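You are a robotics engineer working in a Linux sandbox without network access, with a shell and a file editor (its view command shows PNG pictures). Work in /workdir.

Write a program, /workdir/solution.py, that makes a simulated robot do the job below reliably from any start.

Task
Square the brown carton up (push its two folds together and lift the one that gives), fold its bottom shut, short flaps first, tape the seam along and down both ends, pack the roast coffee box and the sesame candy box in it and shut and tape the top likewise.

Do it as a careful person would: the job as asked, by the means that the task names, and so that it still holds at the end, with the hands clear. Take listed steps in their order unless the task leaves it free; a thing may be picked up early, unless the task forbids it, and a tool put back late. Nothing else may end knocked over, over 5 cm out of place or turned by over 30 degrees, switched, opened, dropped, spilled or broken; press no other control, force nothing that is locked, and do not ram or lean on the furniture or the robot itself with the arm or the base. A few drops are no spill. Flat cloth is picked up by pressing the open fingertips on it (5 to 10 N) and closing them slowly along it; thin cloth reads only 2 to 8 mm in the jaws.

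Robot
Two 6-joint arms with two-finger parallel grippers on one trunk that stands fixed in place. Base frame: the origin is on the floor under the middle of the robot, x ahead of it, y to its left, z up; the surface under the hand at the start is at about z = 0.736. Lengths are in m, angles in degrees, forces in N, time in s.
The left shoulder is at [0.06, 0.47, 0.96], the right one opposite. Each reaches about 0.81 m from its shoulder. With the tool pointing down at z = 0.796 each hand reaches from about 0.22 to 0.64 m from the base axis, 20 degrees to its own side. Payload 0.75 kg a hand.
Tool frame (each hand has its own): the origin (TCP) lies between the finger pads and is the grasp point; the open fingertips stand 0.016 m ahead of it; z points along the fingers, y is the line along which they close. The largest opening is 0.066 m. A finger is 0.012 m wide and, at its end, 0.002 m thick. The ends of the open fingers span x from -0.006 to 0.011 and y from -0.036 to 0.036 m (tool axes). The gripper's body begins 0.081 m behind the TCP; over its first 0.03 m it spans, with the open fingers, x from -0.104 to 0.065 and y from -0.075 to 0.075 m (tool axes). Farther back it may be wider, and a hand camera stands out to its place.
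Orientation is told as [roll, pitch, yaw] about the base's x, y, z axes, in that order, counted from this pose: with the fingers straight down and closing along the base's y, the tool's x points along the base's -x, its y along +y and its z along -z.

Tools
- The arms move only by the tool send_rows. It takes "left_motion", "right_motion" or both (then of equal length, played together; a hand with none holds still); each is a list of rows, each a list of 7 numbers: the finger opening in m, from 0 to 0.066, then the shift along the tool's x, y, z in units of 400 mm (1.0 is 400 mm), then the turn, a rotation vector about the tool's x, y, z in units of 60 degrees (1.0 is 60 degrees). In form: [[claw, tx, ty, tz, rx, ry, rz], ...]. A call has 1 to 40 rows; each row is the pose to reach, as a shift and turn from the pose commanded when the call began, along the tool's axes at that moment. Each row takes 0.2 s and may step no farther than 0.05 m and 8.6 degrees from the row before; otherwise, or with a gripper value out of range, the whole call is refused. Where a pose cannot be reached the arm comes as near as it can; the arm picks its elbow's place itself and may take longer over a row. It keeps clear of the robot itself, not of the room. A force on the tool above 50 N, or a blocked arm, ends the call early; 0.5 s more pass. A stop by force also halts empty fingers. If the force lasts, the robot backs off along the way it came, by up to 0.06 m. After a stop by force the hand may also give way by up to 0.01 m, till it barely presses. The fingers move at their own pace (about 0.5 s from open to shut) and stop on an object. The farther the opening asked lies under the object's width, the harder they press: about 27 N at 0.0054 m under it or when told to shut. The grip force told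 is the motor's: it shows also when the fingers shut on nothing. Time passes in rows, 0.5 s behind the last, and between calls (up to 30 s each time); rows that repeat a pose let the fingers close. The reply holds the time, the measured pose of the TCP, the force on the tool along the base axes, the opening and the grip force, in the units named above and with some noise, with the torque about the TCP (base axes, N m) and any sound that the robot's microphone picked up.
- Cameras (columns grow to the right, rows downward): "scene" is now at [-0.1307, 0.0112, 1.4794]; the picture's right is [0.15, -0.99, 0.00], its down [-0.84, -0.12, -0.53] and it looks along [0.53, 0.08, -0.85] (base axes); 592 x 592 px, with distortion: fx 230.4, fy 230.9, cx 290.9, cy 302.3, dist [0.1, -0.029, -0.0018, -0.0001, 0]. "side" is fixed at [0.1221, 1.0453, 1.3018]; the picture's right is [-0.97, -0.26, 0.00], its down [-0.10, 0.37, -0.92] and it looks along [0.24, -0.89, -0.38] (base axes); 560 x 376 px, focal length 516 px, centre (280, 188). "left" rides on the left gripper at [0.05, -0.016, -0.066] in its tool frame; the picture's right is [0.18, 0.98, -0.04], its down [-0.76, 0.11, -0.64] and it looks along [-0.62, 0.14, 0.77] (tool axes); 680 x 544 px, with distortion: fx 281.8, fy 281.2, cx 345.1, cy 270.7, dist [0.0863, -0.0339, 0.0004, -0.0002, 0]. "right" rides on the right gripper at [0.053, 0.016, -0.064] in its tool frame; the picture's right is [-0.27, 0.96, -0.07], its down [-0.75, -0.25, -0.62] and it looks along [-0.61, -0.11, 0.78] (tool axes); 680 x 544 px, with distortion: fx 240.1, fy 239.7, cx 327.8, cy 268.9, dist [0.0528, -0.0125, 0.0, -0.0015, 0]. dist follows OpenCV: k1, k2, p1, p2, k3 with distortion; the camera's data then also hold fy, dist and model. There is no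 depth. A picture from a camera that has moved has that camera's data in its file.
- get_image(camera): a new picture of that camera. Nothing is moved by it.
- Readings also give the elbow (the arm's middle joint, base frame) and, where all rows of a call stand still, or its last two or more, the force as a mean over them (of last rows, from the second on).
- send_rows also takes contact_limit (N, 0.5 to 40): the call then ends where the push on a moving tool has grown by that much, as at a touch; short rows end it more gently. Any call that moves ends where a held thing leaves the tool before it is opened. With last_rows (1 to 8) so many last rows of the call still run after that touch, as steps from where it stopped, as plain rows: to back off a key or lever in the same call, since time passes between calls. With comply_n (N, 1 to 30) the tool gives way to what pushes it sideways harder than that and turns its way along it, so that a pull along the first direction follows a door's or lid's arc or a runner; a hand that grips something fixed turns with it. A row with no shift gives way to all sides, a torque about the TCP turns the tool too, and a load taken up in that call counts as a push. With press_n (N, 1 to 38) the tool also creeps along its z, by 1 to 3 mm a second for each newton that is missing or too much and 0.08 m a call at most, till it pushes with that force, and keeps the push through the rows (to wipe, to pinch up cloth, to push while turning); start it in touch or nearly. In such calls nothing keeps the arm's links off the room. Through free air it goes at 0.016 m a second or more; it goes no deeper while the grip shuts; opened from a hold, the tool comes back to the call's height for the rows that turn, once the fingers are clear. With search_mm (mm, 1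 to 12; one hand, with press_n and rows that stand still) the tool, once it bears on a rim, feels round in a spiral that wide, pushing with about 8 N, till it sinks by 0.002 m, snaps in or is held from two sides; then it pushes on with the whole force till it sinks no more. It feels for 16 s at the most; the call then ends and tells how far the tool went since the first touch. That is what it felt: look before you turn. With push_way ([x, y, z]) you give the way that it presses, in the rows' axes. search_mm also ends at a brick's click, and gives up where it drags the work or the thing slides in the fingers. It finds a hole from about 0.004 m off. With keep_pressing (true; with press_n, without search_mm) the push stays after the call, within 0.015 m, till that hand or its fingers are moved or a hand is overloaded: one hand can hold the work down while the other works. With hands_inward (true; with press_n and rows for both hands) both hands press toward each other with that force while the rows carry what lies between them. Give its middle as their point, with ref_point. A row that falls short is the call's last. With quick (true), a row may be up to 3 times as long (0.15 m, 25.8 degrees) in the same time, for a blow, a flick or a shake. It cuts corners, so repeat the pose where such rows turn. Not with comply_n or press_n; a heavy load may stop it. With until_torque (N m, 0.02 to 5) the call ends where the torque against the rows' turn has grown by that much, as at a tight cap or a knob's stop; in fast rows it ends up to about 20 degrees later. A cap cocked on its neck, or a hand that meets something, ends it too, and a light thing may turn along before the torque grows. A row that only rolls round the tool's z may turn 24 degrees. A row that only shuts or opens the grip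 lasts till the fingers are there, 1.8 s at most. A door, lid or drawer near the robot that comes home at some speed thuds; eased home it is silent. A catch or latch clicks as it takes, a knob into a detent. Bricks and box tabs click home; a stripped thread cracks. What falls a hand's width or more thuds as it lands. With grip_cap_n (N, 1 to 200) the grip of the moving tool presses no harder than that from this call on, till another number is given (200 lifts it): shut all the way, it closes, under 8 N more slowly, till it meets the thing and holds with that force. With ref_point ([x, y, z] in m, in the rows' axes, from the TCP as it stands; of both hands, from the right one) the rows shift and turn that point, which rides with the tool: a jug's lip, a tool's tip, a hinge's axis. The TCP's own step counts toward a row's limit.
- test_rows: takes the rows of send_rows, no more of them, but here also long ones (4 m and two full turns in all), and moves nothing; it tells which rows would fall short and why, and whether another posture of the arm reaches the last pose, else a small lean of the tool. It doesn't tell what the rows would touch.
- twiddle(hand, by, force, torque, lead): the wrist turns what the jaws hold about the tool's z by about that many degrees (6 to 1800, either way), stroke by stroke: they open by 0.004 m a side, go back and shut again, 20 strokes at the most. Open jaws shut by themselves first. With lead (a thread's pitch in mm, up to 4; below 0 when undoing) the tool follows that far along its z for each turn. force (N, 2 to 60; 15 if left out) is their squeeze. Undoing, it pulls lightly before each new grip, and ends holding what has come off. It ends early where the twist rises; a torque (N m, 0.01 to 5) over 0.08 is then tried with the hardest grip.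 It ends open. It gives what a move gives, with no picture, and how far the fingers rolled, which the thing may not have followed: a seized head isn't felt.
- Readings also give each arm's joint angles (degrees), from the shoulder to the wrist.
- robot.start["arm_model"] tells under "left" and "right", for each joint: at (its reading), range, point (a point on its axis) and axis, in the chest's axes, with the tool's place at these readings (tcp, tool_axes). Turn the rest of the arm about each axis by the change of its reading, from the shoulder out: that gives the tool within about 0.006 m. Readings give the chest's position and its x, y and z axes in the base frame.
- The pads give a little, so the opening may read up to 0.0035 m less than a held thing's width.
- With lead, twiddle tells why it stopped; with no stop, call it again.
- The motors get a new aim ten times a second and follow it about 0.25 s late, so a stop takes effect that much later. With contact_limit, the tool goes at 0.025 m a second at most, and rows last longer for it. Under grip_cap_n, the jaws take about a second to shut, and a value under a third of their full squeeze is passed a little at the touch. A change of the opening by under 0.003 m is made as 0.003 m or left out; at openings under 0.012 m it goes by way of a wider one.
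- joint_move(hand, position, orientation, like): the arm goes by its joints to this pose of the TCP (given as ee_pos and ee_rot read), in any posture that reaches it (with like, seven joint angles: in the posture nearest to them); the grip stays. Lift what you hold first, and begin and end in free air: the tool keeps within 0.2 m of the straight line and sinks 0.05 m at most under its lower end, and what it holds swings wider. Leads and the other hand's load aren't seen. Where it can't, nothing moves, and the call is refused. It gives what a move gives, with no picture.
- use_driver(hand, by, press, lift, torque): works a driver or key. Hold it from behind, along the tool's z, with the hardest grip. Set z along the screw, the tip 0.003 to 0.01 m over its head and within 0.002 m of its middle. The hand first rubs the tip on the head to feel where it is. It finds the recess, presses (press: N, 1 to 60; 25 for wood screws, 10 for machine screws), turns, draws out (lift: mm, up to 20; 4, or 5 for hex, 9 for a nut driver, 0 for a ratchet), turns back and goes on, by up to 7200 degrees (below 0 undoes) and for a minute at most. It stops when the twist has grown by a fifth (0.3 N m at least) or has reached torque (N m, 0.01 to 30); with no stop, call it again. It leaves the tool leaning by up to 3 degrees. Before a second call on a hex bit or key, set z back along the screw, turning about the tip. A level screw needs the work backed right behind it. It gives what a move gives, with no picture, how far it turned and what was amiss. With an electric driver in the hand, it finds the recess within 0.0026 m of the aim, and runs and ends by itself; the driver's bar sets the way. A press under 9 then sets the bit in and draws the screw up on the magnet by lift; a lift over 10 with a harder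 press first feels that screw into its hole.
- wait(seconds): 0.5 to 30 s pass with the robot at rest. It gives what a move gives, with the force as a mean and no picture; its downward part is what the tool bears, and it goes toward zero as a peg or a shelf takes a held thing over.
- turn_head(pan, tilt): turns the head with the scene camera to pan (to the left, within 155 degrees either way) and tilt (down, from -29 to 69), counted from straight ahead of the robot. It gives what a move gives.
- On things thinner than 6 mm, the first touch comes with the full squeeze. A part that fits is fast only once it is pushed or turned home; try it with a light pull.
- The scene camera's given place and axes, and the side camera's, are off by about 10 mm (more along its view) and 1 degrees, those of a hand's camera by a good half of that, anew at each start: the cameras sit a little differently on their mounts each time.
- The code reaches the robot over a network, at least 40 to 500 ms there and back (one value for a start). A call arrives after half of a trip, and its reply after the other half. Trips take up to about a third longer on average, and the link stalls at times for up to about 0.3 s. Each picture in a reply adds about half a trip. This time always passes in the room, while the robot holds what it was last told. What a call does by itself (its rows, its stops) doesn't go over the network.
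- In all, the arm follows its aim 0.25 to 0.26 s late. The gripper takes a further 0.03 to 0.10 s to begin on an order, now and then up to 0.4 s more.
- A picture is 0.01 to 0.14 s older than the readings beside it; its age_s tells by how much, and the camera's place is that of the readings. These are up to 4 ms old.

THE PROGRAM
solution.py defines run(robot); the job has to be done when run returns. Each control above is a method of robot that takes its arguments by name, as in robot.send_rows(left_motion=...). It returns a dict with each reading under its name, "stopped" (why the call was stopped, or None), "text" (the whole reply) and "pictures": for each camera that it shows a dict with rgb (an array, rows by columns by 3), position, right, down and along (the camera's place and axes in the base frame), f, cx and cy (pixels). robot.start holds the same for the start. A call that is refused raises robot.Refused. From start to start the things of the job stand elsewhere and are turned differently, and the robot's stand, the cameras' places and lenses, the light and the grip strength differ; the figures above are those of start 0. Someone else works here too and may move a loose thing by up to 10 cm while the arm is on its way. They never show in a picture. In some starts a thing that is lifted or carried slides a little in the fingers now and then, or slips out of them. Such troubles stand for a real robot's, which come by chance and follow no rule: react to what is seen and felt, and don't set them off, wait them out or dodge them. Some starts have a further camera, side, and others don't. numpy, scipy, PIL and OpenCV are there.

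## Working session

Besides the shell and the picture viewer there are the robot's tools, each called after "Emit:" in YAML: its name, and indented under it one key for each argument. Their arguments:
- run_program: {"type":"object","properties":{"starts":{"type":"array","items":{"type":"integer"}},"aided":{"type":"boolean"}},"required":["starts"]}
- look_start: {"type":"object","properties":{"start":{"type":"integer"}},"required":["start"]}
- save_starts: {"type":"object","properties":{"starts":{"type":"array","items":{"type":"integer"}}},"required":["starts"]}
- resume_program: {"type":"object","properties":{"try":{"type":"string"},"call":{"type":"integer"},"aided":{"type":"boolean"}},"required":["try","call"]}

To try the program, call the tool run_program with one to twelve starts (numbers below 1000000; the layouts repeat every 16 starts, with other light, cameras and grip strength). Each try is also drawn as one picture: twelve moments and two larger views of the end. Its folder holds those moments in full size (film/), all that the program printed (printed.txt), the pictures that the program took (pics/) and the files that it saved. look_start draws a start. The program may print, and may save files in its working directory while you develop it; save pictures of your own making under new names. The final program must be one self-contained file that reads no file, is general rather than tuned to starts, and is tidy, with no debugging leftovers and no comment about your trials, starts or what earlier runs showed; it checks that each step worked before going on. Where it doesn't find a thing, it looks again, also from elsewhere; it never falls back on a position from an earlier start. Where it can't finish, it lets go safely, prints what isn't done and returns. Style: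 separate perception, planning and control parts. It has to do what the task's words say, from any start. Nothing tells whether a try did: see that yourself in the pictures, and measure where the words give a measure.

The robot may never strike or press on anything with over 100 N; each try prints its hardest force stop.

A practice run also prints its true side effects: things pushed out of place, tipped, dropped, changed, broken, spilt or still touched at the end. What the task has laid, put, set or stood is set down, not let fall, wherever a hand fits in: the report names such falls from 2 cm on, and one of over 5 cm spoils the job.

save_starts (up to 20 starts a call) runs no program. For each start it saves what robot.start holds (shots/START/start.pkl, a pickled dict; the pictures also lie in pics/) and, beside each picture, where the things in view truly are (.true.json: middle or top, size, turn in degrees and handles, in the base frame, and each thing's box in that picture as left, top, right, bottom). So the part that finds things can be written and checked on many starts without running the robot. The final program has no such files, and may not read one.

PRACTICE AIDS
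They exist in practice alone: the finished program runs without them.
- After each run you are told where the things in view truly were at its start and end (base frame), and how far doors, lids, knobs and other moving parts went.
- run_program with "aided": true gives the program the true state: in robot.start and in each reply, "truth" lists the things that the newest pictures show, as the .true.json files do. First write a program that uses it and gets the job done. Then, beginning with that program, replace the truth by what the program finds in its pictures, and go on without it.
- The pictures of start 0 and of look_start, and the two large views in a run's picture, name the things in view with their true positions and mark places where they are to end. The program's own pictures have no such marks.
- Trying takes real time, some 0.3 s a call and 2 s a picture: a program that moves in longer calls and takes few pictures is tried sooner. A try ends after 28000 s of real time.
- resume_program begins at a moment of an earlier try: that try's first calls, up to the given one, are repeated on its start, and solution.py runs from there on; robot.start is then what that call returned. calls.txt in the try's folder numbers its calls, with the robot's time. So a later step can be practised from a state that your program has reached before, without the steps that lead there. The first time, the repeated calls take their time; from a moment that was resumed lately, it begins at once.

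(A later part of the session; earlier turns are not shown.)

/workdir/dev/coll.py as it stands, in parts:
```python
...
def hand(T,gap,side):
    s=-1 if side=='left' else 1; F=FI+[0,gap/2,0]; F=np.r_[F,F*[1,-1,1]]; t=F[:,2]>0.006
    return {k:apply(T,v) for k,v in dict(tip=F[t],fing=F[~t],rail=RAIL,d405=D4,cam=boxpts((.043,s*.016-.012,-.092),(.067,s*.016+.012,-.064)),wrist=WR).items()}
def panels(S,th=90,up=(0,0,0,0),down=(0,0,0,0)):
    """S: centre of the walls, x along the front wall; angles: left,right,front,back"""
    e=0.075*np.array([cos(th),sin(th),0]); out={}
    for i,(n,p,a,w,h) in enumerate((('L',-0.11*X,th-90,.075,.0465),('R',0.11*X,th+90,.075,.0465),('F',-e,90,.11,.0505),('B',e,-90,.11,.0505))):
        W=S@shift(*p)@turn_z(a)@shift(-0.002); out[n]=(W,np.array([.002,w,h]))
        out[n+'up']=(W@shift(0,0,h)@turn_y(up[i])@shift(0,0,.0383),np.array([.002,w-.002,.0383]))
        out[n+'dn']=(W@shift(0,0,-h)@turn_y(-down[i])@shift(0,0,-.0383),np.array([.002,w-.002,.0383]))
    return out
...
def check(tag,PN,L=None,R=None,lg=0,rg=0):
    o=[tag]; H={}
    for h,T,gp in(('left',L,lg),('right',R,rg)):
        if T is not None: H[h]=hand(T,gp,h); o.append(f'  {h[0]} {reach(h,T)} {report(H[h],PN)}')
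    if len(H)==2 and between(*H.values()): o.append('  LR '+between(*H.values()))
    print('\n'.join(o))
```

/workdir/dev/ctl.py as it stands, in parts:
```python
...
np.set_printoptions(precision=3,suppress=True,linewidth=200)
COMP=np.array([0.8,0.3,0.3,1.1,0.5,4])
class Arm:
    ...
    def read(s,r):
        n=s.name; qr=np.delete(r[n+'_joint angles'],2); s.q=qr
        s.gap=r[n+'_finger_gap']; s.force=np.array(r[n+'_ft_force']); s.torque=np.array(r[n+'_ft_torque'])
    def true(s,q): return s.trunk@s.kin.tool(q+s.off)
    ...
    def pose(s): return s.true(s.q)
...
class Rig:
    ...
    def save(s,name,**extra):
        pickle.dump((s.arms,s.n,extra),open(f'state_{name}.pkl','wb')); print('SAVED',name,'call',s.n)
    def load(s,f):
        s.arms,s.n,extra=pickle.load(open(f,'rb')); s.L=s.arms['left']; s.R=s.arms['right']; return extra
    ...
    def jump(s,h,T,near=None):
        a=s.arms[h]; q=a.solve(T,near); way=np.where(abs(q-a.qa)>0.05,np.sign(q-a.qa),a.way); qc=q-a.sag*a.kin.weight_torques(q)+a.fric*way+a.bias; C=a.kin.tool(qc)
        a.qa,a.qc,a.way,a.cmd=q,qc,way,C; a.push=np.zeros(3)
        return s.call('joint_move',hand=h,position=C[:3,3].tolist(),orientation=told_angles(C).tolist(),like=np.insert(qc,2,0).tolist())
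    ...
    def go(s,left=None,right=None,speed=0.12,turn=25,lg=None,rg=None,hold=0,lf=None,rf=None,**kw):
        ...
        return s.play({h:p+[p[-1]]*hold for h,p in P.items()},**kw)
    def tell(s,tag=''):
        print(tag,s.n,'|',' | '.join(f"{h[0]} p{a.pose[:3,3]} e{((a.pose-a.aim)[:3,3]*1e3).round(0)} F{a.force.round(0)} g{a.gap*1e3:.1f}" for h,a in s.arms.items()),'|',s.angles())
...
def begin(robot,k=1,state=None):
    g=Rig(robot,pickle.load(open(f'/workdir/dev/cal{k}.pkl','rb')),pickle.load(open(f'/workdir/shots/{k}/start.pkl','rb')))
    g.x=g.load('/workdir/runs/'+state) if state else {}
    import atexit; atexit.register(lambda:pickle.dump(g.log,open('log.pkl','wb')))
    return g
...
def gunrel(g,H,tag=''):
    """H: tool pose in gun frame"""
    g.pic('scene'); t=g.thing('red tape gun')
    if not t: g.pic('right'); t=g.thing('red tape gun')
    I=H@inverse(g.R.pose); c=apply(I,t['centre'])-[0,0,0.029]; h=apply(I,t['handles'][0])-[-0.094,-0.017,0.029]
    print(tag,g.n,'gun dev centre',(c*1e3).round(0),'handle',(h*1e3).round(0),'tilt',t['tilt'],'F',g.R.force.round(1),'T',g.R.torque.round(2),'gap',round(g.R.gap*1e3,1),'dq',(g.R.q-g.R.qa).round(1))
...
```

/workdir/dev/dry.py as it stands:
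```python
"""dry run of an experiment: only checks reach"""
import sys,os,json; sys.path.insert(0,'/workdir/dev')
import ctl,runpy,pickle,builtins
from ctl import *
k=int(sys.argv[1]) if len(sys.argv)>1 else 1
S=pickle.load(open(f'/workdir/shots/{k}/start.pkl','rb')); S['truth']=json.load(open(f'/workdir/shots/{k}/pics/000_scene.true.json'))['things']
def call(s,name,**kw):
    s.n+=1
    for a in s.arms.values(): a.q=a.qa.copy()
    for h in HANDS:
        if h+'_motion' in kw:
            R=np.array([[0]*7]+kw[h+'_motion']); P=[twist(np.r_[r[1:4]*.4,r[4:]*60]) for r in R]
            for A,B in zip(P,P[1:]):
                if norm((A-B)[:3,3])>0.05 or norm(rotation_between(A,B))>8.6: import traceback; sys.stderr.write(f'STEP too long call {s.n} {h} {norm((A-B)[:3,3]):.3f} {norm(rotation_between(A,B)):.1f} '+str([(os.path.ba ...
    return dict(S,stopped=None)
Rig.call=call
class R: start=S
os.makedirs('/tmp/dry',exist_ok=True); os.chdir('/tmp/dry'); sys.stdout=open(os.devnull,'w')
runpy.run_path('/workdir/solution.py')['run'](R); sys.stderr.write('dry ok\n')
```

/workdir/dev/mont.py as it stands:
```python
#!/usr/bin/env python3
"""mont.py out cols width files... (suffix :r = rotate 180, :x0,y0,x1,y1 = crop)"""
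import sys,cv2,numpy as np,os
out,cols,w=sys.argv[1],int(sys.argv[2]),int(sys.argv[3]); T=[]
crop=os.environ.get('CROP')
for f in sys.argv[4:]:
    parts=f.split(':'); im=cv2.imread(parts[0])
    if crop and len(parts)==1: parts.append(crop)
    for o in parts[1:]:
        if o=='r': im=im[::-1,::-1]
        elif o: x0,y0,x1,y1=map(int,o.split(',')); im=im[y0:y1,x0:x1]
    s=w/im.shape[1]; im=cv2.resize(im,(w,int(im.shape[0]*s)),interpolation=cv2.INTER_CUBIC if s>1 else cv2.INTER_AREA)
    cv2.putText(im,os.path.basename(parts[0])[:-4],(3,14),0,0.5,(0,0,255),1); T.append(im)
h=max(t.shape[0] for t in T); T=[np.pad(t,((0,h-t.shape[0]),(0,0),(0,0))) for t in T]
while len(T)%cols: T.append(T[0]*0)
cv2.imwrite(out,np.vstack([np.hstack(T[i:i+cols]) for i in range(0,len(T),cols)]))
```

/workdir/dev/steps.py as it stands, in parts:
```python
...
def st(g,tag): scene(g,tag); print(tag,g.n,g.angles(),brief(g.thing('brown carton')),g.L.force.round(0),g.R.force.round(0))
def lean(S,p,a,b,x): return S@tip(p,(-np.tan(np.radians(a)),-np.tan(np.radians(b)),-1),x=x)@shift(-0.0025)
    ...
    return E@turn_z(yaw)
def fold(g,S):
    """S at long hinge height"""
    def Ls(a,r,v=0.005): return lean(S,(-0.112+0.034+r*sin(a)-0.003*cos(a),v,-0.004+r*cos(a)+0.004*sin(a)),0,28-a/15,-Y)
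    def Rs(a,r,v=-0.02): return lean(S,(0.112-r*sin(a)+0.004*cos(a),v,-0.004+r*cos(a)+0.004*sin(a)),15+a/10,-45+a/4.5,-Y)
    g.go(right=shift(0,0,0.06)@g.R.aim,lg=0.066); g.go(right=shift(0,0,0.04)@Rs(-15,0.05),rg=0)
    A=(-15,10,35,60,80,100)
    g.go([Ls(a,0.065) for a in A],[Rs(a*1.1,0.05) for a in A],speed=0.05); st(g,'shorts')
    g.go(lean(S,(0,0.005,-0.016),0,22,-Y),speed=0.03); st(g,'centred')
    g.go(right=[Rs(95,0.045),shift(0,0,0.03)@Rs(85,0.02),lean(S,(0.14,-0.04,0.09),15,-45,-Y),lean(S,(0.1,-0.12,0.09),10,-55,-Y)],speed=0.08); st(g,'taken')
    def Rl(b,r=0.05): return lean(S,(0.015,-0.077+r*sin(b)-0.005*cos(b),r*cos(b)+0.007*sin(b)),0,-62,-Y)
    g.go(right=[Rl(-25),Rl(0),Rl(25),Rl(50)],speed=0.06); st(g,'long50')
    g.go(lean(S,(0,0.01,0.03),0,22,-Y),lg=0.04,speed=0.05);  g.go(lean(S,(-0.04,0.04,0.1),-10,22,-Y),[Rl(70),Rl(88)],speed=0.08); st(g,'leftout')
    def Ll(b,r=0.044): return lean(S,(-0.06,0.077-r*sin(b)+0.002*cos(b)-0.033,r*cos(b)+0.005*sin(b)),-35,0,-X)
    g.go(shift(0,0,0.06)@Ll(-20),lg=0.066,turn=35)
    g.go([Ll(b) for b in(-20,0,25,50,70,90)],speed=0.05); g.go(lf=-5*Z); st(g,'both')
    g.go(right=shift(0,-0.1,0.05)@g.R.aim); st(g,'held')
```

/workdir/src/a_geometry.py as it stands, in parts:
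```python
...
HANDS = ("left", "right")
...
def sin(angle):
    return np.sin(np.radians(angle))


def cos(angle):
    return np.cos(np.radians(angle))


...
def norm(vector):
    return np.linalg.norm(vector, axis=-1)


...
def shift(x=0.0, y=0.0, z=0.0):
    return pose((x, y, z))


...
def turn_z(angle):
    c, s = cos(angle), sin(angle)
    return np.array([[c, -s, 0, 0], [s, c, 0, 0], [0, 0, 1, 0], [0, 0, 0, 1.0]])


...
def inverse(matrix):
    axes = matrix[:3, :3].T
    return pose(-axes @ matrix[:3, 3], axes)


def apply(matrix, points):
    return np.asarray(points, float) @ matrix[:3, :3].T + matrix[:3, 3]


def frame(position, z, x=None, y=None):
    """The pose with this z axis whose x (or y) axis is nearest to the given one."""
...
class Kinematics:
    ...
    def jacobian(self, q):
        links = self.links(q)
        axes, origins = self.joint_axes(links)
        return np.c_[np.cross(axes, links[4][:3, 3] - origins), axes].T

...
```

```bash
cd /workdir
cat runs/025_start1/solution.py; cat runs/025_start1/printed.txt | cut -c1-170; cat runs/024_start1/printed.txt | cut -c1-170; cd runs/028_start1;  CROP=170,130,450,380 python3 ../../dev/mont.py /workdir/view/a.png 3 480 shot_over.png shot_square.png shot_shorts.png
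```

```text
import sys; sys.path.insert(0,'/workdir/dev')
from ctl import *
def run(robot):
    g=begin(robot,1,'024_start1/state_shorts.pkl'); zt=0.7427
    def st(tag): g.pic('scene'); print(tag,g.n,g.angles(),g.L.force.round(0),g.R.force.round(0))
    S=shift(0.3645,0.002,zt)@turn_z(-93); F={-1:S@shift(-0.11,0,0.1735),1:S@shift(0.11,0,0.1735)@turn_z(180)}
    P=lambda s,a,r,t:tip(onflap(F[s],a,r,0.004),F[s][:3,0]*sin(t)-Z*cos(t),x=-S[:3,1])
    def both(W,**k): g.go(*[[P(s,*w) for w in W] for s in(-1,1)],**k)
    both([(10,0.07,40)])
    for top,n in((120,1),(120,2),(120,3),(140,0),(160,0)):
        r=0.04 if top<130 else 0.03
        both([(a,r,max(20,55-a/3)) for a in range(40,top+1,20)],speed=0.04)
        for i in range(n): g.wait(30)
        st(f'{top} held {n}')
        both([(a,r,max(20,55-a/3)) for a in range(top,39,-20)],speed=0.04); st('free')
    both([(-20,0.12,40)]); g.save('shorts',S=S)
120 held 1 114 bbf=-1 btf=0 bw=93 fbf=-1 ftf=2 lbf=114 ltf=0 lw=87 rbf=110 rtf=-0 rw=87 [0. 1. 4.] [-0. -1.  4.]
free 116 bbf=-1 btf=0 bw=93 fbf=-1 ftf=2 lbf=68 ltf=0 lw=87 rbf=66 rtf=-0 rw=87 [ 6. -4. -0.] [4. 4. 1.]
120 held 2 120 bbf=-1 btf=0 bw=93 fbf=-1 ftf=1 lbf=111 ltf=0 lw=87 rbf=110 rtf=-0 rw=87 [ 0. -0.  4.] [2. 1. 6.]
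free 122 bbf=-1 btf=0 bw=93 fbf=-1 ftf=2 lbf=68 ltf=0 lw=87 rbf=66 rtf=-0 rw=87 [ 5. -5. -1.] [4. 4. 0.]
120 held 3 127 bbf=-1 btf=-0 bw=93 fbf=-1 ftf=2 lbf=113 ltf=0 lw=87 rbf=115 rtf=-0 rw=87 [ 1. -2.  5.] [-0. -2.  4.]
free 129 bbf=-1 btf=0 bw=93 fbf=-1 ftf=1 lbf=68 ltf=0 lw=87 rbf=69 rtf=-0 rw=87 [ 5. -5. -1.] [ 5.  4. -1.]
140 held 0 131 bbf=-1 btf=0 bw=93 fbf=-1 ftf=1 lbf=122 ltf=0 lw=87 rbf=120 rtf=-0 rw=87 [ 2. -3.  6.] [1. 4. 5.]
free 133 bbf=-1 btf=0 bw=93 fbf=-1 ftf=1 lbf=70 ltf=0 lw=87 rbf=70 rtf=-0 rw=87 [ 5. -4. -0.] [ 4.  4. -0.]
160 held 0 135 bbf=-1 btf=-0 bw=93 fbf=-1 ftf=2 lbf=133 ltf=0 lw=87 rbf=131 rtf=-0 rw=87 [  4. -10.   2.] [4. 8. 2.]
free 137 bbf=-1 btf=0 bw=93 fbf=-1 ftf=1 lbf=75 ltf=0 lw=87 rbf=74 rtf=-0 rw=87 [ 5. -4.  0.] [ 5.  4. -0.]
SAVED shorts call 138
at 88 bbf=0 btf=0 bw=90 fbf=0 ftf=1 lbf=-1 ltf=0 lw=90 rbf=1 rtf=-0 rw=90 ([0.294, 0.008, 0.869], -95.0, 90) [-6.  1. -0.] [ 5.  2. -1.]
40 90 bbf=0 btf=0 bw=92 fbf=0 ftf=1 lbf=31 ltf=0 lw=88 rbf=31 rtf=-0 rw=88 ([0.295, 0.01, 0.869], -94.0, 90) [-4. 10.  1.] [-5. -9.  1.]
free 92 bbf=0 btf=0 bw=93 fbf=0 ftf=1 lbf=12 ltf=0 lw=87 rbf=12 rtf=-0 rw=87 ([0.291, 0.01, 0.869], -93.0, 90) [ 6. -4. -0.] [ 5.  4. -1.]
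90 94 bbf=-1 btf=1 bw=93 fbf=-1 ftf=1 lbf=82 ltf=0 lw=87 rbf=82 rtf=-0 rw=87 ([0.291, 0.01, 0.869], -93.0, 90) [-4.  6.  3.] [-3. -7.  3.]
free90 96 bbf=-1 btf=0 bw=93 fbf=-1 ftf=2 lbf=41 ltf=0 lw=87 rbf=40 rtf=-0 rw=87 ([0.288, 0.01, 0.869], -93.0, 90) [ 6. -4. -1.] [ 4.  4. -0.]
waited 98 bbf=-1 btf=0 bw=93 fbf=-1 ftf=2 lbf=41 ltf=0 lw=87 rbf=40 rtf=-0 rw=87 ([0.288, 0.01, 0.869], -93.0, 90) [ 6. -5. -1.] [ 5.  4. -0.]
120 100 bbf=-1 btf=0 bw=93 fbf=-1 ftf=2 lbf=107 ltf=0 lw=87 rbf=107 rtf=-0 rw=87 ([0.288, 0.009, 0.869], -93.0, 90) [0. 0. 6.] [ 1. -0.  5.]
free120 102 bbf=-1 btf=0 bw=93 fbf=-1 ftf=2 lbf=54 ltf=0 lw=87 rbf=54 rtf=-0 rw=87 ([0.288, 0.01, 0.869], -93.0, 90) [ 6. -5.  0.] [5. 4. 0.]
120held 105 bbf=-1 btf=0 bw=93 fbf=-1 ftf=2 lbf=109 ltf=0 lw=87 rbf=110 rtf=-0 rw=87 ([0.289, 0.009, 0.869], -93.0, 90) [-1.  0.  4.] [-0. -2.  4.]
freeheld 107 bbf=-1 btf=0 bw=93 fbf=-1 ftf=2 lbf=65 ltf=0 lw=87 rbf=66 rtf=-0 rw=87 ([0.288, 0.009, 0.869], -93.0, 90) [ 5. -5. -1.] [ 5.  5. -0.]
waited2 109 bbf=-1 btf=0 bw=93 fbf=-1 ftf=2 lbf=65 ltf=0 lw=87 rbf=66 rtf=-0 rw=87 ([0.288, 0.009, 0.869], -93.0, 90) [ 4. -5. -1.] [6. 3. 0.]
SAVED shorts call 110
```

View /workdir/view/a.png

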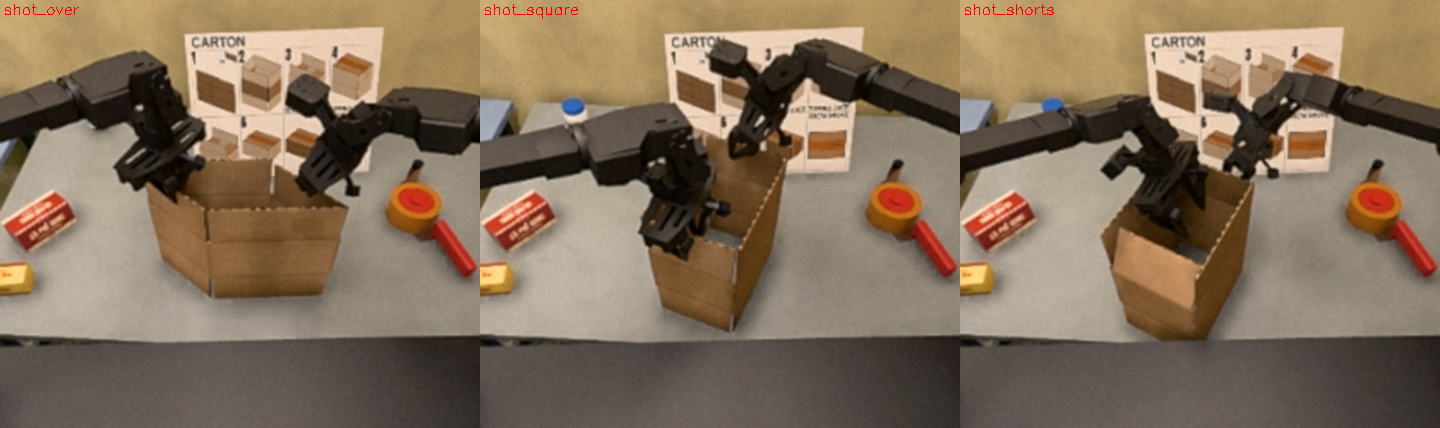

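```bash
cd /workdir && python3 - <<'E'
s=open('dev/steps.py').read()
i=s.index('def fold(g,S)')
s=s[:i]+'''def fold(g,S):
    """S at long hinge height; both short flaps pinched"""
    def Ls(a,r,v=0.0): return lean(S,(-0.112+0.034+r*sin(a)-0.003*cos(a),v,-0.004+r*cos(a)+0.003*sin(a)),0,12,-Y)
    def Rs(a,r,v=0.0): return lean(S,(0.112-r*sin(a)+0.004*cos(a),v,-0.004+r*cos(a)+0.004*sin(a)),25,-45+a/4.5,-Y)
    g.go(rg=0.03,hold=1); g.go(right=shift(0,0,0.06)@g.R.aim); g.go(right=shift(0,0,0.05)@Rs(-15,0.05),rg=0)
    g.go(right=[Rs(a,0.05-a/7500) for a in(-15,10,35,60,80,100,112)],speed=0.05); st(g,'far')
    g.go(lg=0.02,hold=1); g.go(Ls(-10,0.045),lg=0.066,speed=0.05)
    g.go([Ls(a,0.045) for a in(10,35,60,80,100)],speed=0.05); st(g,'shorts'); g.save('shorts',S=S)
    g.go(lean(S,(0,0,-0.02),0,12,-Y),speed=0.03); st(g,'centred')
    g.go(right=[Rs(95,0.035),shift(0,0,0.03)@Rs(85,0.02),lean(S,(0.14,-0.04,0.09),15,-45,-Y),lean(S,(0.1,-0.12,0.09),10,-55,-Y)],speed=0.08); st(g,'taken')
    def Rl(b,r=0.05): return lean(S,(0.015,-0.077+r*sin(b)-0.005*cos(b),r*cos(b)+0.007*sin(b)),0,-55,-Y)
    g.go(right=[Rl(-25),Rl(0),Rl(20),Rl(40)],speed=0.06); st(g,'long40')
    g.go(lean(S,(0,0.015,0.03),0,22,-Y),lg=0.04,speed=0.05); st(g,'leftup'); g.go(lean(S,(-0.04,0.04,0.1),-10,22,-Y),[Rl(65),Rl(90)],speed=0.08); g.go(rf=-4*Z); st(g,'leftout')
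    def Ll(b,r=0.044): return lean(S,(-0.07,0.077-r*sin(b)+0.002*cos(b)-0.033,r*cos(b)+0.005*sin(b)),-35,0,-X)
    g.go(shift(0,0,0.06)@Ll(-20),lg=0.066,turn=35)
    g.go([Ll(b) for b in(-20,0,25,50,70,90)],speed=0.05); g.go(lf=-5*Z); st(g,'both')
    g.go(right=shift(0,-0.1,0.05)@g.R.aim,rf=0*Z); st(g,'held')
'''
open('dev/steps.py','w').write(s)
E
cat > solution.py <<'E'
import sys; sys.path.insert(0,'/workdir/dev')
from steps import *
def run(robot):
    g=begin(robot,1,'028_start1/state_yawed.pkl')
    S=shift(0.37,0,zt+0.1775)@turn_z(-25)
    fold(g,S); g.save('held',S=S)
    x=pickle.load(open('/workdir/runs/015_start1/state_gripped.pkl','rb'))[2]; N=x['N']
    t=38; H=frame((-0.05,-0.0175,0.021),(sin(t),0,-cos(t)),x=-X); T=N@H
    g.go(rg=0.066); g.jump('right',T@shift(0,0,-0.1))
    g.go(right=T,speed=0.07); g.go(rg=0,hold=4); gunrel(g,H,'shut')
    g.go(right=shift(0,0,0.06)@T,speed=0.04); gunrel(g,H,'up'); g.save('gun',S=S,N=N,H=H)
E
python3 dev/dry.py 2>&1 | tail -12; cat runs/015_start1/printed.txt;  cat runs/016_start1/printed.txt | cut -c1-200; cat runs/014_start1/solution.py | head -12
```

```text
dry ok
shut 34 gun dev centre [11.  0.  5.] handle [12.  1. -5.] tilt 6 F [-3.2 -0.9  7.6] T [-0.14  1.02 -0.07] gap 21.6 dq [ 0.1  0.1  0.   0.3  0.1 -0.2]
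SAVED gripped call 35
up 37 gun dev centre [11.  0.  5.] handle [12.  1. -5.] tilt 5 F [ 2.3  0.6 -8.7] T [-0.15  0.17  0.05] gap 21.6 dq [ 0.2  0.6  0.3 -1.3 -0.3  1.2]
wait 40 gun dev centre [11. -0.  5.] handle [12.  1. -5.] tilt 5 F [ 3.3 -0.3 -7.2] T [-0.16  0.36 -0.04] gap 21.6 dq [ 0.2  0.5  0.3 -0.1 -0.4  0.4]
down 42 gun dev centre [11.  0.  4.] handle [12.  1. -6.] tilt 5 F [ 2.  -0.5 -1.9] T [-0.17  0.42 -0.05] gap 21.6 dq [ 0.2  0.5  0.3  0.6 -0.4 -0.9]
rolled 44 gun dev centre [12. -1.  4.] handle [13. -0. -6.] tilt 90 F [-3.2  2.8 -0.7] T [-0.19  0.35  0.05] gap 21.6 dq [ 0.1  0.3  0.  -0.5 -0.6  0.6]
down 47 gun dev centre [13. -1.  5.] handle [14.  1. -5.] tilt 90 F [-1.9  1.5 -0.9] T [-0.12  0.48 -0.01] gap 21.6 dq [ 0.1  0.4 -0.  -0.5 -0.4  0.9]
wait 49 gun dev centre [12. -3.  4.] handle [13. -1. -5.] tilt 90 F [-3.2  1.5  0. ] T [-0.12  0.46 -0.01] gap 21.6 dq [ 0.   0.4 -0.1 -0.5 -0.4  0.8]
over 38 gun dev centre [ 0. -1.  0.] handle [ 1.  0. -1.] tilt 89 F [-3.9 -3.4 -4.7] T [0.05 0.21 0.  ] gap 21.6 dq [ 0.1  0.5  0.6  0.3 -0.4 -0.1]
SAVED over call 41
touch 43 gun dev centre [ 0. -3. -1.] handle [ 0. -1. -1.] tilt 90 F [0.8 0.  3.6] T [-0.08 -0.09 -0.1 ] gap 21.6 dq [ 0.1  0.  -0.4 -0.  -0.2 -0.2]
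press 46 gun dev centre [-0. -1.  1.] handle [ 0. -2. -2.] tilt 90 F [0.7 1.3 8.8] T [-0.07 -0.38 -0.02] gap 21.6 dq [ 0.2 -0.7 -0.5  0.5  0.1 -0.8]
x0.44 49 gun dev centre [-1. -1.  1.] handle [-0. -3. -1.] tilt 90 F [5.  1.8 2.2] T [ 0.06 -0.49  0.05] gap 21.6 dq [-0.4 -0.8 -0.4  0.2  0.2 -1. ]
x0.4 52 gun dev centre [-1. -1.  0.] handle [ 0. -3. -2.] tilt 90 F [4.3 2.3 2.8] T [ 0.02 -0.49  0.05] gap 21.6 dq [-0.4 -0.8 -0.4  0.4  0.2 -1.3]
x0.35 55 gun dev centre [-0. -0.  1.] handle [ 0. -3. -1.] tilt 90 F [3.1 1.  3.6] T [-0.13 -0.42 -0.05] gap 21.6 dq [ 0.  -1.  -0.4  0.3 -0.  -1.1]
SAVED laid call 56
phi0 58 gun dev centre [-1. -0.  2.] handle [-1.  1. -3.] tilt 88 F [-3.6 -2.4  1.2] T [ 0.01  0.1  -0.06] gap 21.6 dq [ 0.1 -0.2  0.1  0.9 -0.4 -0. ]
phi-20 61 gun dev centre [-1. -2.  0.] handle [-1.  0. -3.] tilt 88 F [-5.5 -2.1  0.4] T [ 0.13  0.28 -0.03] gap 21.6 dq [-0.1  0.2 -0.   0.4 -0.   0.1]
phi-35 64 gun dev centre [-1. -1.  0.] handle [-1.  2. -3.] tilt 89 F [-8.6 -2.6  0.7] T [0.05 0.28 0.01] gap 21.6 dq [ 0.1  0.1  0.2  0.1 -0.1 -0. ]
[{'name': 'roast coffee box', 'centre': [0.499, 0.419, 0.774], 'size': [0.124, 0.054, 0.062], 'yaw': 138.0, 'tilt': 0, 'foot_top_z': [0.743, 0.805]}, {'name': 'sesame candy box', 'centre': [0.356, 0.4
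import sys; sys.path.insert(0,'/workdir/dev')
from ctl import *
def run(robot):
    g=begin(robot,1,'011_start1/state_flat.pkl'); G=g.x['G']; zt=0.7427
    g.jump('left',frame((0.35,0.25,0.95),-Z,x=(-1,1,0)))
    t=[t for t in pickle.load(open('/workdir/shots/1/start.pkl','rb')).get('truth',[]) if 'gun' in t['name']]
    g.pic('scene'); t=g.thing('red tape gun'); print(t)
    N=shift(*t['centre'][:2],zt)@turn_z(t['yaw'])
    look(g,'right',apply(N,(-0.06,-0.018,0.22)),apply(N,(-0.06,-0.018,0)),-N[:3,0],'g1')
    look(g,'right',apply(N,(0.08,-0.03,0.2)),apply(N,(0.11,-0.03,0)),-N[:3,0],'g2')
    look(g,'right',apply(N,(0.12,-0.03,0.15)),apply(N,(0.18,-0.03,0)),-N[:3,0],'g3')
    look(g,'right',apply(N,(-0.05,0.13,0.12)),apply(N,(-0.05,0.0,0.0)),N[:3,1],'g4')
```

```bash
cd /workdir && sed -i 's/t=38; H=frame((-0.05,-0.0175,0.021)/t=36; H=frame((-0.054,-0.0175,0.022)/' solution.py && python3 dev/dry.py 2>&1 | tail -3
```

```text
dry ok
```

Emit:
resume_program:
  try: "runs/028_start1"
  call: 72
  aided: true

```text
start 1: the program ran to its end; ended at 195 s after 33 calls; force stops 0; side effects: parcel gun is still touched; gift carton left bottom is still touched; picture: runs/029_start1/film.png
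truly, at the start (base frame, m): brown carton middle [0.355, -0.009, 0.745], turned -109.0 degrees; roast coffee box middle [0.574, 0.076, 0.774], turned 138.0 degrees; brown carton inside top [0.313, 0.005, 0.821], turned -109.0 degrees; sesame candy box middle [0.395, 0.201, 0.764], turned 95.0 degrees; brown carton back wall middle [0.307, -0.152, 0.754], turned to 178.0 degrees (shut 90.0, open 0.0); brown carton back top flap middle [0.392, -0.18, 0.754], turned to 0.0 degrees (shut 90.0, open 0.0); brown carton back bottom flap middle [0.223, -0.123, 0.754], turned to 0.0 degrees (shut 90.0, open 0.0); brown carton front top flap middle [0.439, -0.038, 0.745], turned to 0.0 degrees (shut 90.0, open 0.0); brown carton left wall middle [0.366, 0.024, 0.751], turned to 2.0 degrees (shut 90.0, open 0.0); brown carton front bottom flap middle [0.271, 0.019, 0.745], turned to 0.0 degrees (shut 90.0, open 0.0); brown carton left top flap middle [0.447, -0.003, 0.751], turned to 0.0 degrees (shut 90.0, open 0.0); brown carton left bottom flap middle [0.286, 0.051, 0.751], turned to 0.0 degrees (shut 90.0, open 0.0); red tape gun middle [0.488, -0.407, 0.772], turned 14.0 degrees
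truly, at the end (base frame, m): brown carton middle [0.309, -0.019, 0.869], turned -3.0 degrees; roast coffee box middle [0.499, 0.419, 0.774], turned 138.0 degrees; brown carton inside top [0.313, 0.057, 0.914], turned -3.0 degrees; sesame candy box middle [0.356, 0.47, 0.764], turned 95.0 degrees; brown carton front bottom flap middle [0.309, -0.022, 0.958], turned to -3.8 degrees (shut 90.0, open 0.0); brown carton left bottom flap middle [0.242, 0.059, 0.924], turned to 78.4 degrees (shut 90.0, open 0.0); red tape gun middle [0.484, -0.407, 0.827], turned 14.0 degrees; brown carton back bottom flap middle [0.325, 0.134, 0.958], turned to -0.3 degrees (shut 90.0, open 0.0); brown carton left wall middle [0.205, 0.063, 0.869], turned to 86.9 degrees (shut 90.0, open 0.0); brown carton back wall middle [0.325, 0.133, 0.869], turned to 93.1 degrees (shut 90.0, open 0.0); brown carton right bottom flap middle [0.428, 0.051, 0.954], turned to 1.0 degrees (shut 90.0, open 0.0); brown carton right wall middle [0.428, 0.051, 0.869], turned to 86.9 degrees (shut 90.0, open 0.0); brown carton front top flap middle [0.309, -0.019, 0.781], turned to 0.7 degrees (shut 90.0, open 0.0); brown carton left top flap middle [0.204, 0.063, 0.784], turned to -1.1 degrees (shut 90.0, open 0.0); brown carton back top flap middle [0.325, 0.133, 0.781], turned to 0.2 degrees (shut 90.0, open 0.0); brown carton right top flap middle [0.428, 0.051, 0.784], turned to 0.8 degrees (shut 90.0, open 0.0)
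truly, parts that move: brown carton back wall turns from 90 (shut) to 0 (open) degrees: 178 at the start, 45 to 178 on the way, 93.1 at the end; brown carton back top flap turns from 90 (shut) to 0 (open) degrees: 0 at the start, 0 to 0.9 on the way, 0.2 at the end; brown carton back bottom flap turns from 90 (shut) to 0 (open) degrees: 0 at the start, -1.4 to 0.1 on the way, -0.3 at the end; brown carton front top flap turns from 90 (shut) to 0 (open) degrees: 0 at the start, 0 to 1.6 on the way, 0.7 at the end; brown carton left wall turns from 90 (shut) to 0 (open) degrees: 2 at the start, 2 to 135 on the way, 86.9 at the end; brown carton front bottom flap turns from 90 (shut) to 0 (open) degrees: 0 at the start, -8.7 to 0 on the way, -3.8 at the end; brown carton left top flap turns from 90 (shut) to 0 (open) degrees: 0 at the start, -1.1 to 0 on the way, -1.1 at the end; brown carton left bottom flap turns from 90 (shut) to 0 (open) degrees: 0 at the start, -0.5 to 79.9 on the way, 78.4 at the end
far 77 bbf=-1 btf=1 bw=92 fbf=-1 ftf=1 lbf=2 ltf=-1 lw=88 rbf=5 rtf=1 rw=88 ([0.329, -0.067, 0.869], -23.0, 90) [-3.  0.  3.] [-2. -9.  1.]
shorts 81 bbf=-1 btf=0 bw=93 fbf=-6 ftf=1 lbf=80 ltf=-1 lw=87 rbf=8 rtf=1 rw=87 ([0.332, -0.079, 0.869], -17.0, 90) [-4.  0. 11.] [-0. -7.  0.]
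SAVED shorts call 81
centred 83 bbf=-1 btf=0 bw=93 fbf=-5 ftf=1 lbf=43 ltf=-1 lw=87 rbf=1 rtf=1 rw=87 ([0.306, -0.059, 0.869], -18.0, 90) [-6.  8. -1.] [-4. -4. -0.]
taken 85 bbf=-1 btf=0 bw=93 fbf=-5 ftf=1 lbf=43 ltf=-1 lw=87 rbf=1 rtf=1 rw=87 ([0.303, -0.059, 0.869], -18.0, 90) [-7.  8. -0.] [ 4.  2. -1.]
long40 87 bbf=-0 btf=0 bw=93 fbf=-3 ftf=1 lbf=43 ltf=-1 lw=87 rbf=1 rtf=1 rw=87 ([0.332, -0.036, 0.869], -10.0, 90) [-7.  8. -0.] [-4. -5.  2.]
leftup 89 bbf=0 btf=0 bw=93 fbf=-3 ftf=1 lbf=43 ltf=-1 lw=87 rbf=1 rtf=1 rw=87 ([0.332, -0.036, 0.869], -10.0, 90) [ 8. -8.  0.] [-2. -5.  0.]
leftout 92 bbf=0 btf=0 bw=93 fbf=-3 ftf=1 lbf=43 ltf=-1 lw=87 rbf=1 rtf=1 rw=87 ([0.345, -0.02, 0.869], -5.0, 90) [ 4. -6.  2.] [-3. -4.  0.]
both 96 bbf=-0 btf=0 bw=93 fbf=-4 ftf=1 lbf=78 ltf=-1 lw=87 rbf=1 rtf=1 rw=87 ([0.309, -0.02, 0.869], -3.0, 90) [ 0. -1.  3.] [-2. -4.  1.]
held 98 bbf=-0 btf=0 bw=93 fbf=-4 ftf=1 lbf=78 ltf=-1 lw=87 rbf=1 rtf=1 rw=87 ([0.309, -0.019, 0.869], -3.0, 90) [ 0. -0.  2.] [ 4.  5. -2.]
SAVED held call 98
shut 103 gun dev centre [1. 1. 2.] handle [ 1. -0.  0.] tilt 0 F [-6.  -0.8  4.1] T [0.06 0.15 0.01] gap 21.6 dq [ 0.2  0.2 -0.3  1.1 -0.4 -1.1]
up 105 gun dev centre [2. 0. 1.] handle [2. 0. 0.] tilt 1 F [-0.1 -1.4 -6.4] T [-0.13  0.25  0.06] gap 21.6 dq [ 0.2  0.3  0.4 -1.3 -0.7  1.6]
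SAVED gun call 105
```

```bash
cd /workdir/runs/029_start1;  CROP=220,140,420,320 python3 ../../dev/mont.py /workdir/view/a.png 3 520 shot_far.png shot_shorts.png shot_centred.png; ls film; cat > /tmp/t.py <<'E'
import sys; sys.path.insert(0,'/workdir/dev')
from coll import *; from steps import lean,zt
S=shift(0.37,0,zt+0.127)@turn_z(-25); T=S@shift(0,0,0.0505)
def Rs(a,r,v=0.0): return lean(T,(0.112-r*sin(a)+0.004*cos(a),v,-0.004+r*cos(a)+0.004*sin(a)),25,-45+a/4.5,-Y)
for a in (-15,0,10,35,60,80,100,112): check(f'short {a}',panels(S,90,(0,max(a,0),0,0)),None,Rs(a,.05-a/7500),0.066,0)
for z in (0.05,0.03,0.01): check('above',panels(S),None,shift(0,0,z)@Rs(-15,.05))
E
python3 /tmp/t.py
```

```text
00_110s.png
01_123s.png
02_142s.png
03_154s.png
04_154s.png
05_163s.png
06_167s.png
07_172s.png
08_175s.png
09_185s.png
10_193s.png
11_195s.png
short -15
  r 0.511 [ 31  30  76  53  54 -49] tip-Rup 10, fing-Rup 3, cam-Fup 11
short 0
  r 0.515 [ 32  30  75  49  56 -44] tip-Rup -2, fing-Rup -2, cam-Rup 14, cam-Fup 9
short 10
  r 0.518 [ 33  30  74  46  58 -42] tip-Rup -2, fing-Rup -2, cam-Fup 7
short 35
  r 0.526 [ 35  32  71  41  62 -37] tip-Rup -2, fing-Rup 2, cam-Fup -0
short 60
  r 0.536 [ 37  35  67  37  66 -33] tip-Rup -1, fing-Rup 7, rail-Fup 12, cam-Fup -2
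short 80
  r 0.545 [ 38  38  63  35  70 -31] tip-Rup -1, fing-Rup 7, rail-Fup 13, cam-Fup -2
short 100
  r 0.558 [ 38  42  57  32  74 -29] tip-Rup -1, fing-Rup 4, cam-Fup -2
short 112
  r 0.566 [ 38  44  53  31  78 -28] tip-Rup -1, fing-R 10, fing-Rup 3, cam-Fup -2
above
  r 0.526 [ 31  28  71  49  59 -41] 
above
  r 0.519 [ 31  29  73  50  57 -44] tip-Rup 10, fing-Rup 11
above
  r 0.513 [ 31  30  76  52  55 -48] tip-Rup 10, fing-Rup 4
```

View /workdir/view/a.png

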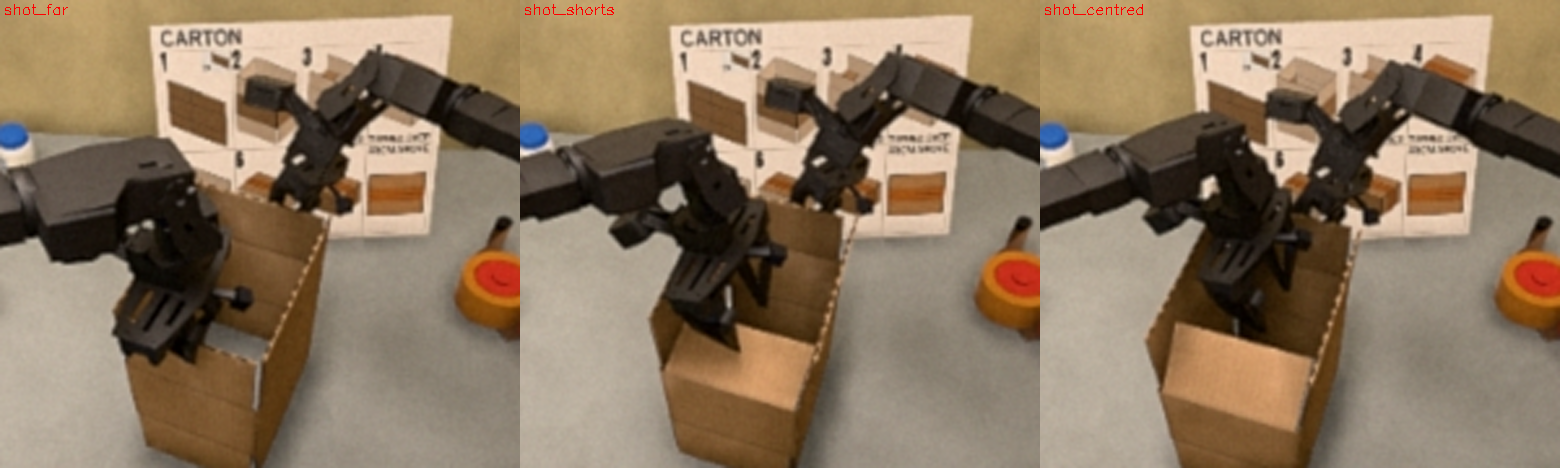

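```bash
cd /workdir/runs/029_start1; ls; cat > /tmp/t.py <<'E'
import sys; sys.path.insert(0,'/workdir/dev')
from coll import *; from steps import lean,zt
arms,n,x=pickle.load(open('state_shorts.pkl','rb')); I=inverse(x['S'])
for n,h,qc,qa,q,way,F,T in pickle.load(open('log.pkl','rb')):
    if n in (75,76,79,80,82):
        a=arms[h]; J=a.kin.jacobian(q); print(n,h,(apply(I@a.true(qa),(0,0,.016))*1e3).round(),(apply(I@a.true(q),(0,0,.016))*1e3).round(),'F',(I[:3,:3]@F).round(1),'dq',(q-qc).round(1),'tau',(J.T@np.r_[F,T]).round(2))
E
python3 /tmp/t.py; sed -n 70,84p calls.txt; cat ../../dev/stiff.py
```

```text
calls.txt
film
film.png
log.pkl
pics
printed.txt
shot_both.pkl
shot_both.png
shot_centred.pkl
shot_centred.png
shot_far.pkl
shot_far.png
shot_held.pkl
shot_held.png
shot_leftout.pkl
shot_leftout.png
shot_leftup.pkl
shot_leftup.png
shot_long40.pkl
shot_long40.png
shot_shorts.pkl
shot_shorts.png
shot_taken.pkl
shot_taken.png
solution.py
state_gun.pkl
state_held.pkl
state_shorts.pkl
75 left [-112.   -0.   36.] [-111.   -1.   43.] F [ 1.2 -1.6  1. ] dq [-0.1 -0.4  0.2  0.2 -0.2 -0.3] tau [ 0.28 -0.3  -0.61  0.12 -0.23 -0.05]
75 right [130.   2.  95.] [131.  -3. 113.] F [5.  8.  1.4] dq [-0.4 -1.7  4.6  3.2 -3.2 -4.3] tau [-0.98  0.03 -2.06  0.42 -1.6   0.04]
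76 left [-112.   -0.   36.] [-118.   -6.   42.] F [-3.1 -0.9  2.9] dq [ 0.6 -0.4  0.4  0.7  0.1 -0.3] tau [ 1.37 -1.2  -0.25  0.62  0.55 -0.09]
76 right [ 78.   2. -13.] [108.   1.   9.] F [ 2. -9.  1.] dq [-3.  -3.1  4.8  1.1 -4.8 -2.9] tau [-2.78 -0.52  1.02 -0.97  1.09 -0.1 ]
79 left [-89.   2.  39.] [-93.  -3.  48.] F [ 3.9 -4.9  2.1] dq [ 0.9  1.  -0.1  0.3  0.6  0.2] tau [ 0.67 -0.76 -1.98  0.5  -1.09  0.06]
79 right [ 78.   2. -13.] [88.  6.  6.] F [-0.7 -6.5 -0.2] dq [-1.1 -2.8  4.7  1.2 -4.4 -2.9] tau [-0.69  0.23  1.32 -0.46  1.14 -0.06]
80 left [-33.   2.  -9.] [-41. -14.  14.] F [-4.  -1.6 10.7] dq [ 1.6 -1.3 -0.6  1.4  0.9  0.2] tau [ 1.93 -5.18 -2.39  1.35  0.75  0.18]
80 right [ 78.   2. -13.] [109.  -0.   5.] F [ 2.7 -6.3  0.1] dq [-3.  -2.8  4.7  0.5 -4.8 -2.8] tau [-2.67  0.01  0.82 -0.93  0.66 -0.09]
82 left [  0.   2. -21.] [ 1. -1. -9.] F [-9.2  4.3 -1.2] dq [ 0.3 -0.1  0.6  0.2  0.1  0.3] tau [ 0.6   0.97  2.66 -0.1   1.98  0.02]
82 right [ 78.   2. -13.] [81.  8.  6.] F [-1.8 -4.8 -0.4] dq [-0.4 -2.8  4.7  1.1 -4.4 -2.7] tau [ 0.27  0.26  1.13 -0.29  0.95 -0.11]
70 142.3 s wait
71 145.3 s send_rows
72 145.3 s get_image
73 147.0 s send_rows
74 148.3 s send_rows
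75 150.3 s send_rows
76 154.3 s send_rows
77 154.3 s get_image
78 156.8 s send_rows
79 158.0 s send_rows
80 160.6 s send_rows
81 160.6 s get_image
82 162.5 s send_rows
83 162.5 s get_image
84 166.6 s send_rows
from ctl import *
s=pickle.load(open('../shots/1/start.pkl','rb'))
log=sum((pickle.load(open(f,'rb')) for f in sys.argv[1:]),[])
for h in HANDS:
    K=Kinematics(s['arm_model'][h],s['chest position']); L=[l for l in log if l[1]==h]
    T=np.array([K.jacobian(l[4]).T@np.r_[l[6],l[7]] for l in L]); E=np.array([l[4]-l[2] for l in L]); W=np.array([K.weight_torques(l[4]) for l in L])
    for j in range(6):
        A=np.c_[E[:,j],W[:,j],np.ones(len(L))]; c=np.linalg.lstsq(A,T[:,j],rcond=None)[0]; print(h,j,'deg/Nm',(1/c[0]).round(2),'grav, const',c[1:],'res Nm',(A@c-T[:,j]).std().round(2),'range',E[:,j].min().round(1),E[:,j].max().round(1))
```

```bash
cd /workdir
python3 - <<'E'
s=open('dev/ctl.py').read()
s=s.replace("    def tell(s,tag=''):",'''    def firm(s,left=None,right=None,most=8,again=0,**kw):
        """one call a waypoint, making up for the joints' give"""
        W={h:(w if isinstance(w,list) else [w]) for h,w in(('left',left),('right',right)) if w is not None}
        for i in range(max(len(w) for w in W.values())+again):
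            s.go(**{h:w[min(i,len(w)-1)] for h,w in W.items()},**kw)
            for h in W:
                a=s.arms[h]; b=a.bias+0.8*(a.qa-a.q); F=np.linalg.lstsq(a.kin.jacobian(a.q)[:3].T,b/COMP,rcond=None)[0]; a.bias=b*min(1,most/(norm(F)+1e-9))
    def ease(s,*hands):
        for h in hands or HANDS: s.arms[h].bias=np.zeros(6)
    def err(s): return ' '.join(f"{h[0]}e{((a.pose-a.aim)[:3,3]*1e3).round().astype(int)}" for h,a in s.arms.items())
    def tell(s,tag=''):''').replace("COMP=np.array([0.8,","COMP=np.array([0.9,")
open('dev/ctl.py','w').write(s)
s=open('dev/steps.py').read()
s=s.replace("g.L.force.round(0),g.R.force.round(0))","g.L.force.round().astype(int),g.R.force.round().astype(int),g.err())")
i=s.index('def fold(g,S)')
s=s[:i]+'''def fold(g,S):
    """S at long hinge height; both short flaps pinched"""
    def Ls(a,r,v=0.0): return lean(S,(-0.112+0.034+r*sin(a)-0.003*cos(a),v,-0.004+r*cos(a)+0.003*sin(a)),0,12,-Y)
    def Rs(a,r,v=-0.01): return lean(S,(0.112-r*sin(a)+0.004*cos(a),v,-0.004+r*cos(a)+0.004*sin(a)),20+a/20,-45+a/4,-Y)
    g.go(rg=0.03,hold=1); g.go(right=shift(0,0,0.06)@g.R.aim); g.go(right=shift(0,0,0.05)@Rs(-15,0.05),rg=0)
    g.firm(right=[Rs(a,0.05-a/7500) for a in(-15,10,30,50,70,90,105,112)],speed=0.05); st(g,'far')
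    g.go(lg=0.02,hold=1); g.go(Ls(-10,0.045),lg=0.066,speed=0.05)
    g.firm([Ls(a,0.045) for a in(10,30,50,70,90,100)],speed=0.05); st(g,'shorts'); g.save('shorts',S=S)
    g.firm(lean(S,(0,0,-0.02),0,12,-Y),speed=0.03,again=1); st(g,'centred'); g.ease('right')
    g.go(right=[Rs(95,0.035),shift(0,0,0.03)@Rs(85,0.02),lean(S,(0.14,-0.04,0.09),15,-45,-Y),lean(S,(0.1,-0.12,0.09),10,-55,-Y)],speed=0.08); st(g,'taken')
    def Rl(b,r=0.05): return lean(S,(0.015,-0.077+r*sin(b)-0.005*cos(b),r*cos(b)+0.007*sin(b)),0,-55,-Y)
    g.firm(right=[Rl(-25),Rl(0),Rl(20),Rl(40)],speed=0.06); st(g,'long40'); g.ease('left')
    g.go(lean(S,(0,0.015,0.03),0,22,-Y),lg=0.04,speed=0.05); st(g,'leftup'); g.go(lean(S,(-0.04,0.04,0.1),-10,22,-Y),[Rl(65),Rl(90)],speed=0.08); g.go(rf=-5*Z); st(g,'leftout')
    def Ll(b,r=0.044): return lean(S,(-0.07,0.077-r*sin(b)+0.002*cos(b)-0.033,r*cos(b)+0.005*sin(b)),-35,0,-X)
    g.go(shift(0,0,0.06)@Ll(-20),lg=0.066,turn=35)
    g.firm([Ll(b) for b in(-20,0,25,50,70,90)],speed=0.05); g.go(lf=-5*Z); st(g,'both'); g.ease('right')
    g.go(right=shift(0,-0.1,0.05)@g.R.aim,rf=0*Z); st(g,'held')
'''
open('dev/steps.py','w').write(s)
s=open('solution.py').read()
s=s.replace("    fold(g,S)","    g.go(lg=0.04,rg=0.04,hold=1); g.jump('left',g.L.aim,g.L.qa); g.jump('right',g.R.aim,g.R.qa); g.go(lg=0,rg=0,hold=2); st(g,'sync')\n    fold(g,S)")
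open('solution.py','w').write(s)
E
python3 dev/dry.py 2>&1 | tail -3
```

```text
dry ok
```

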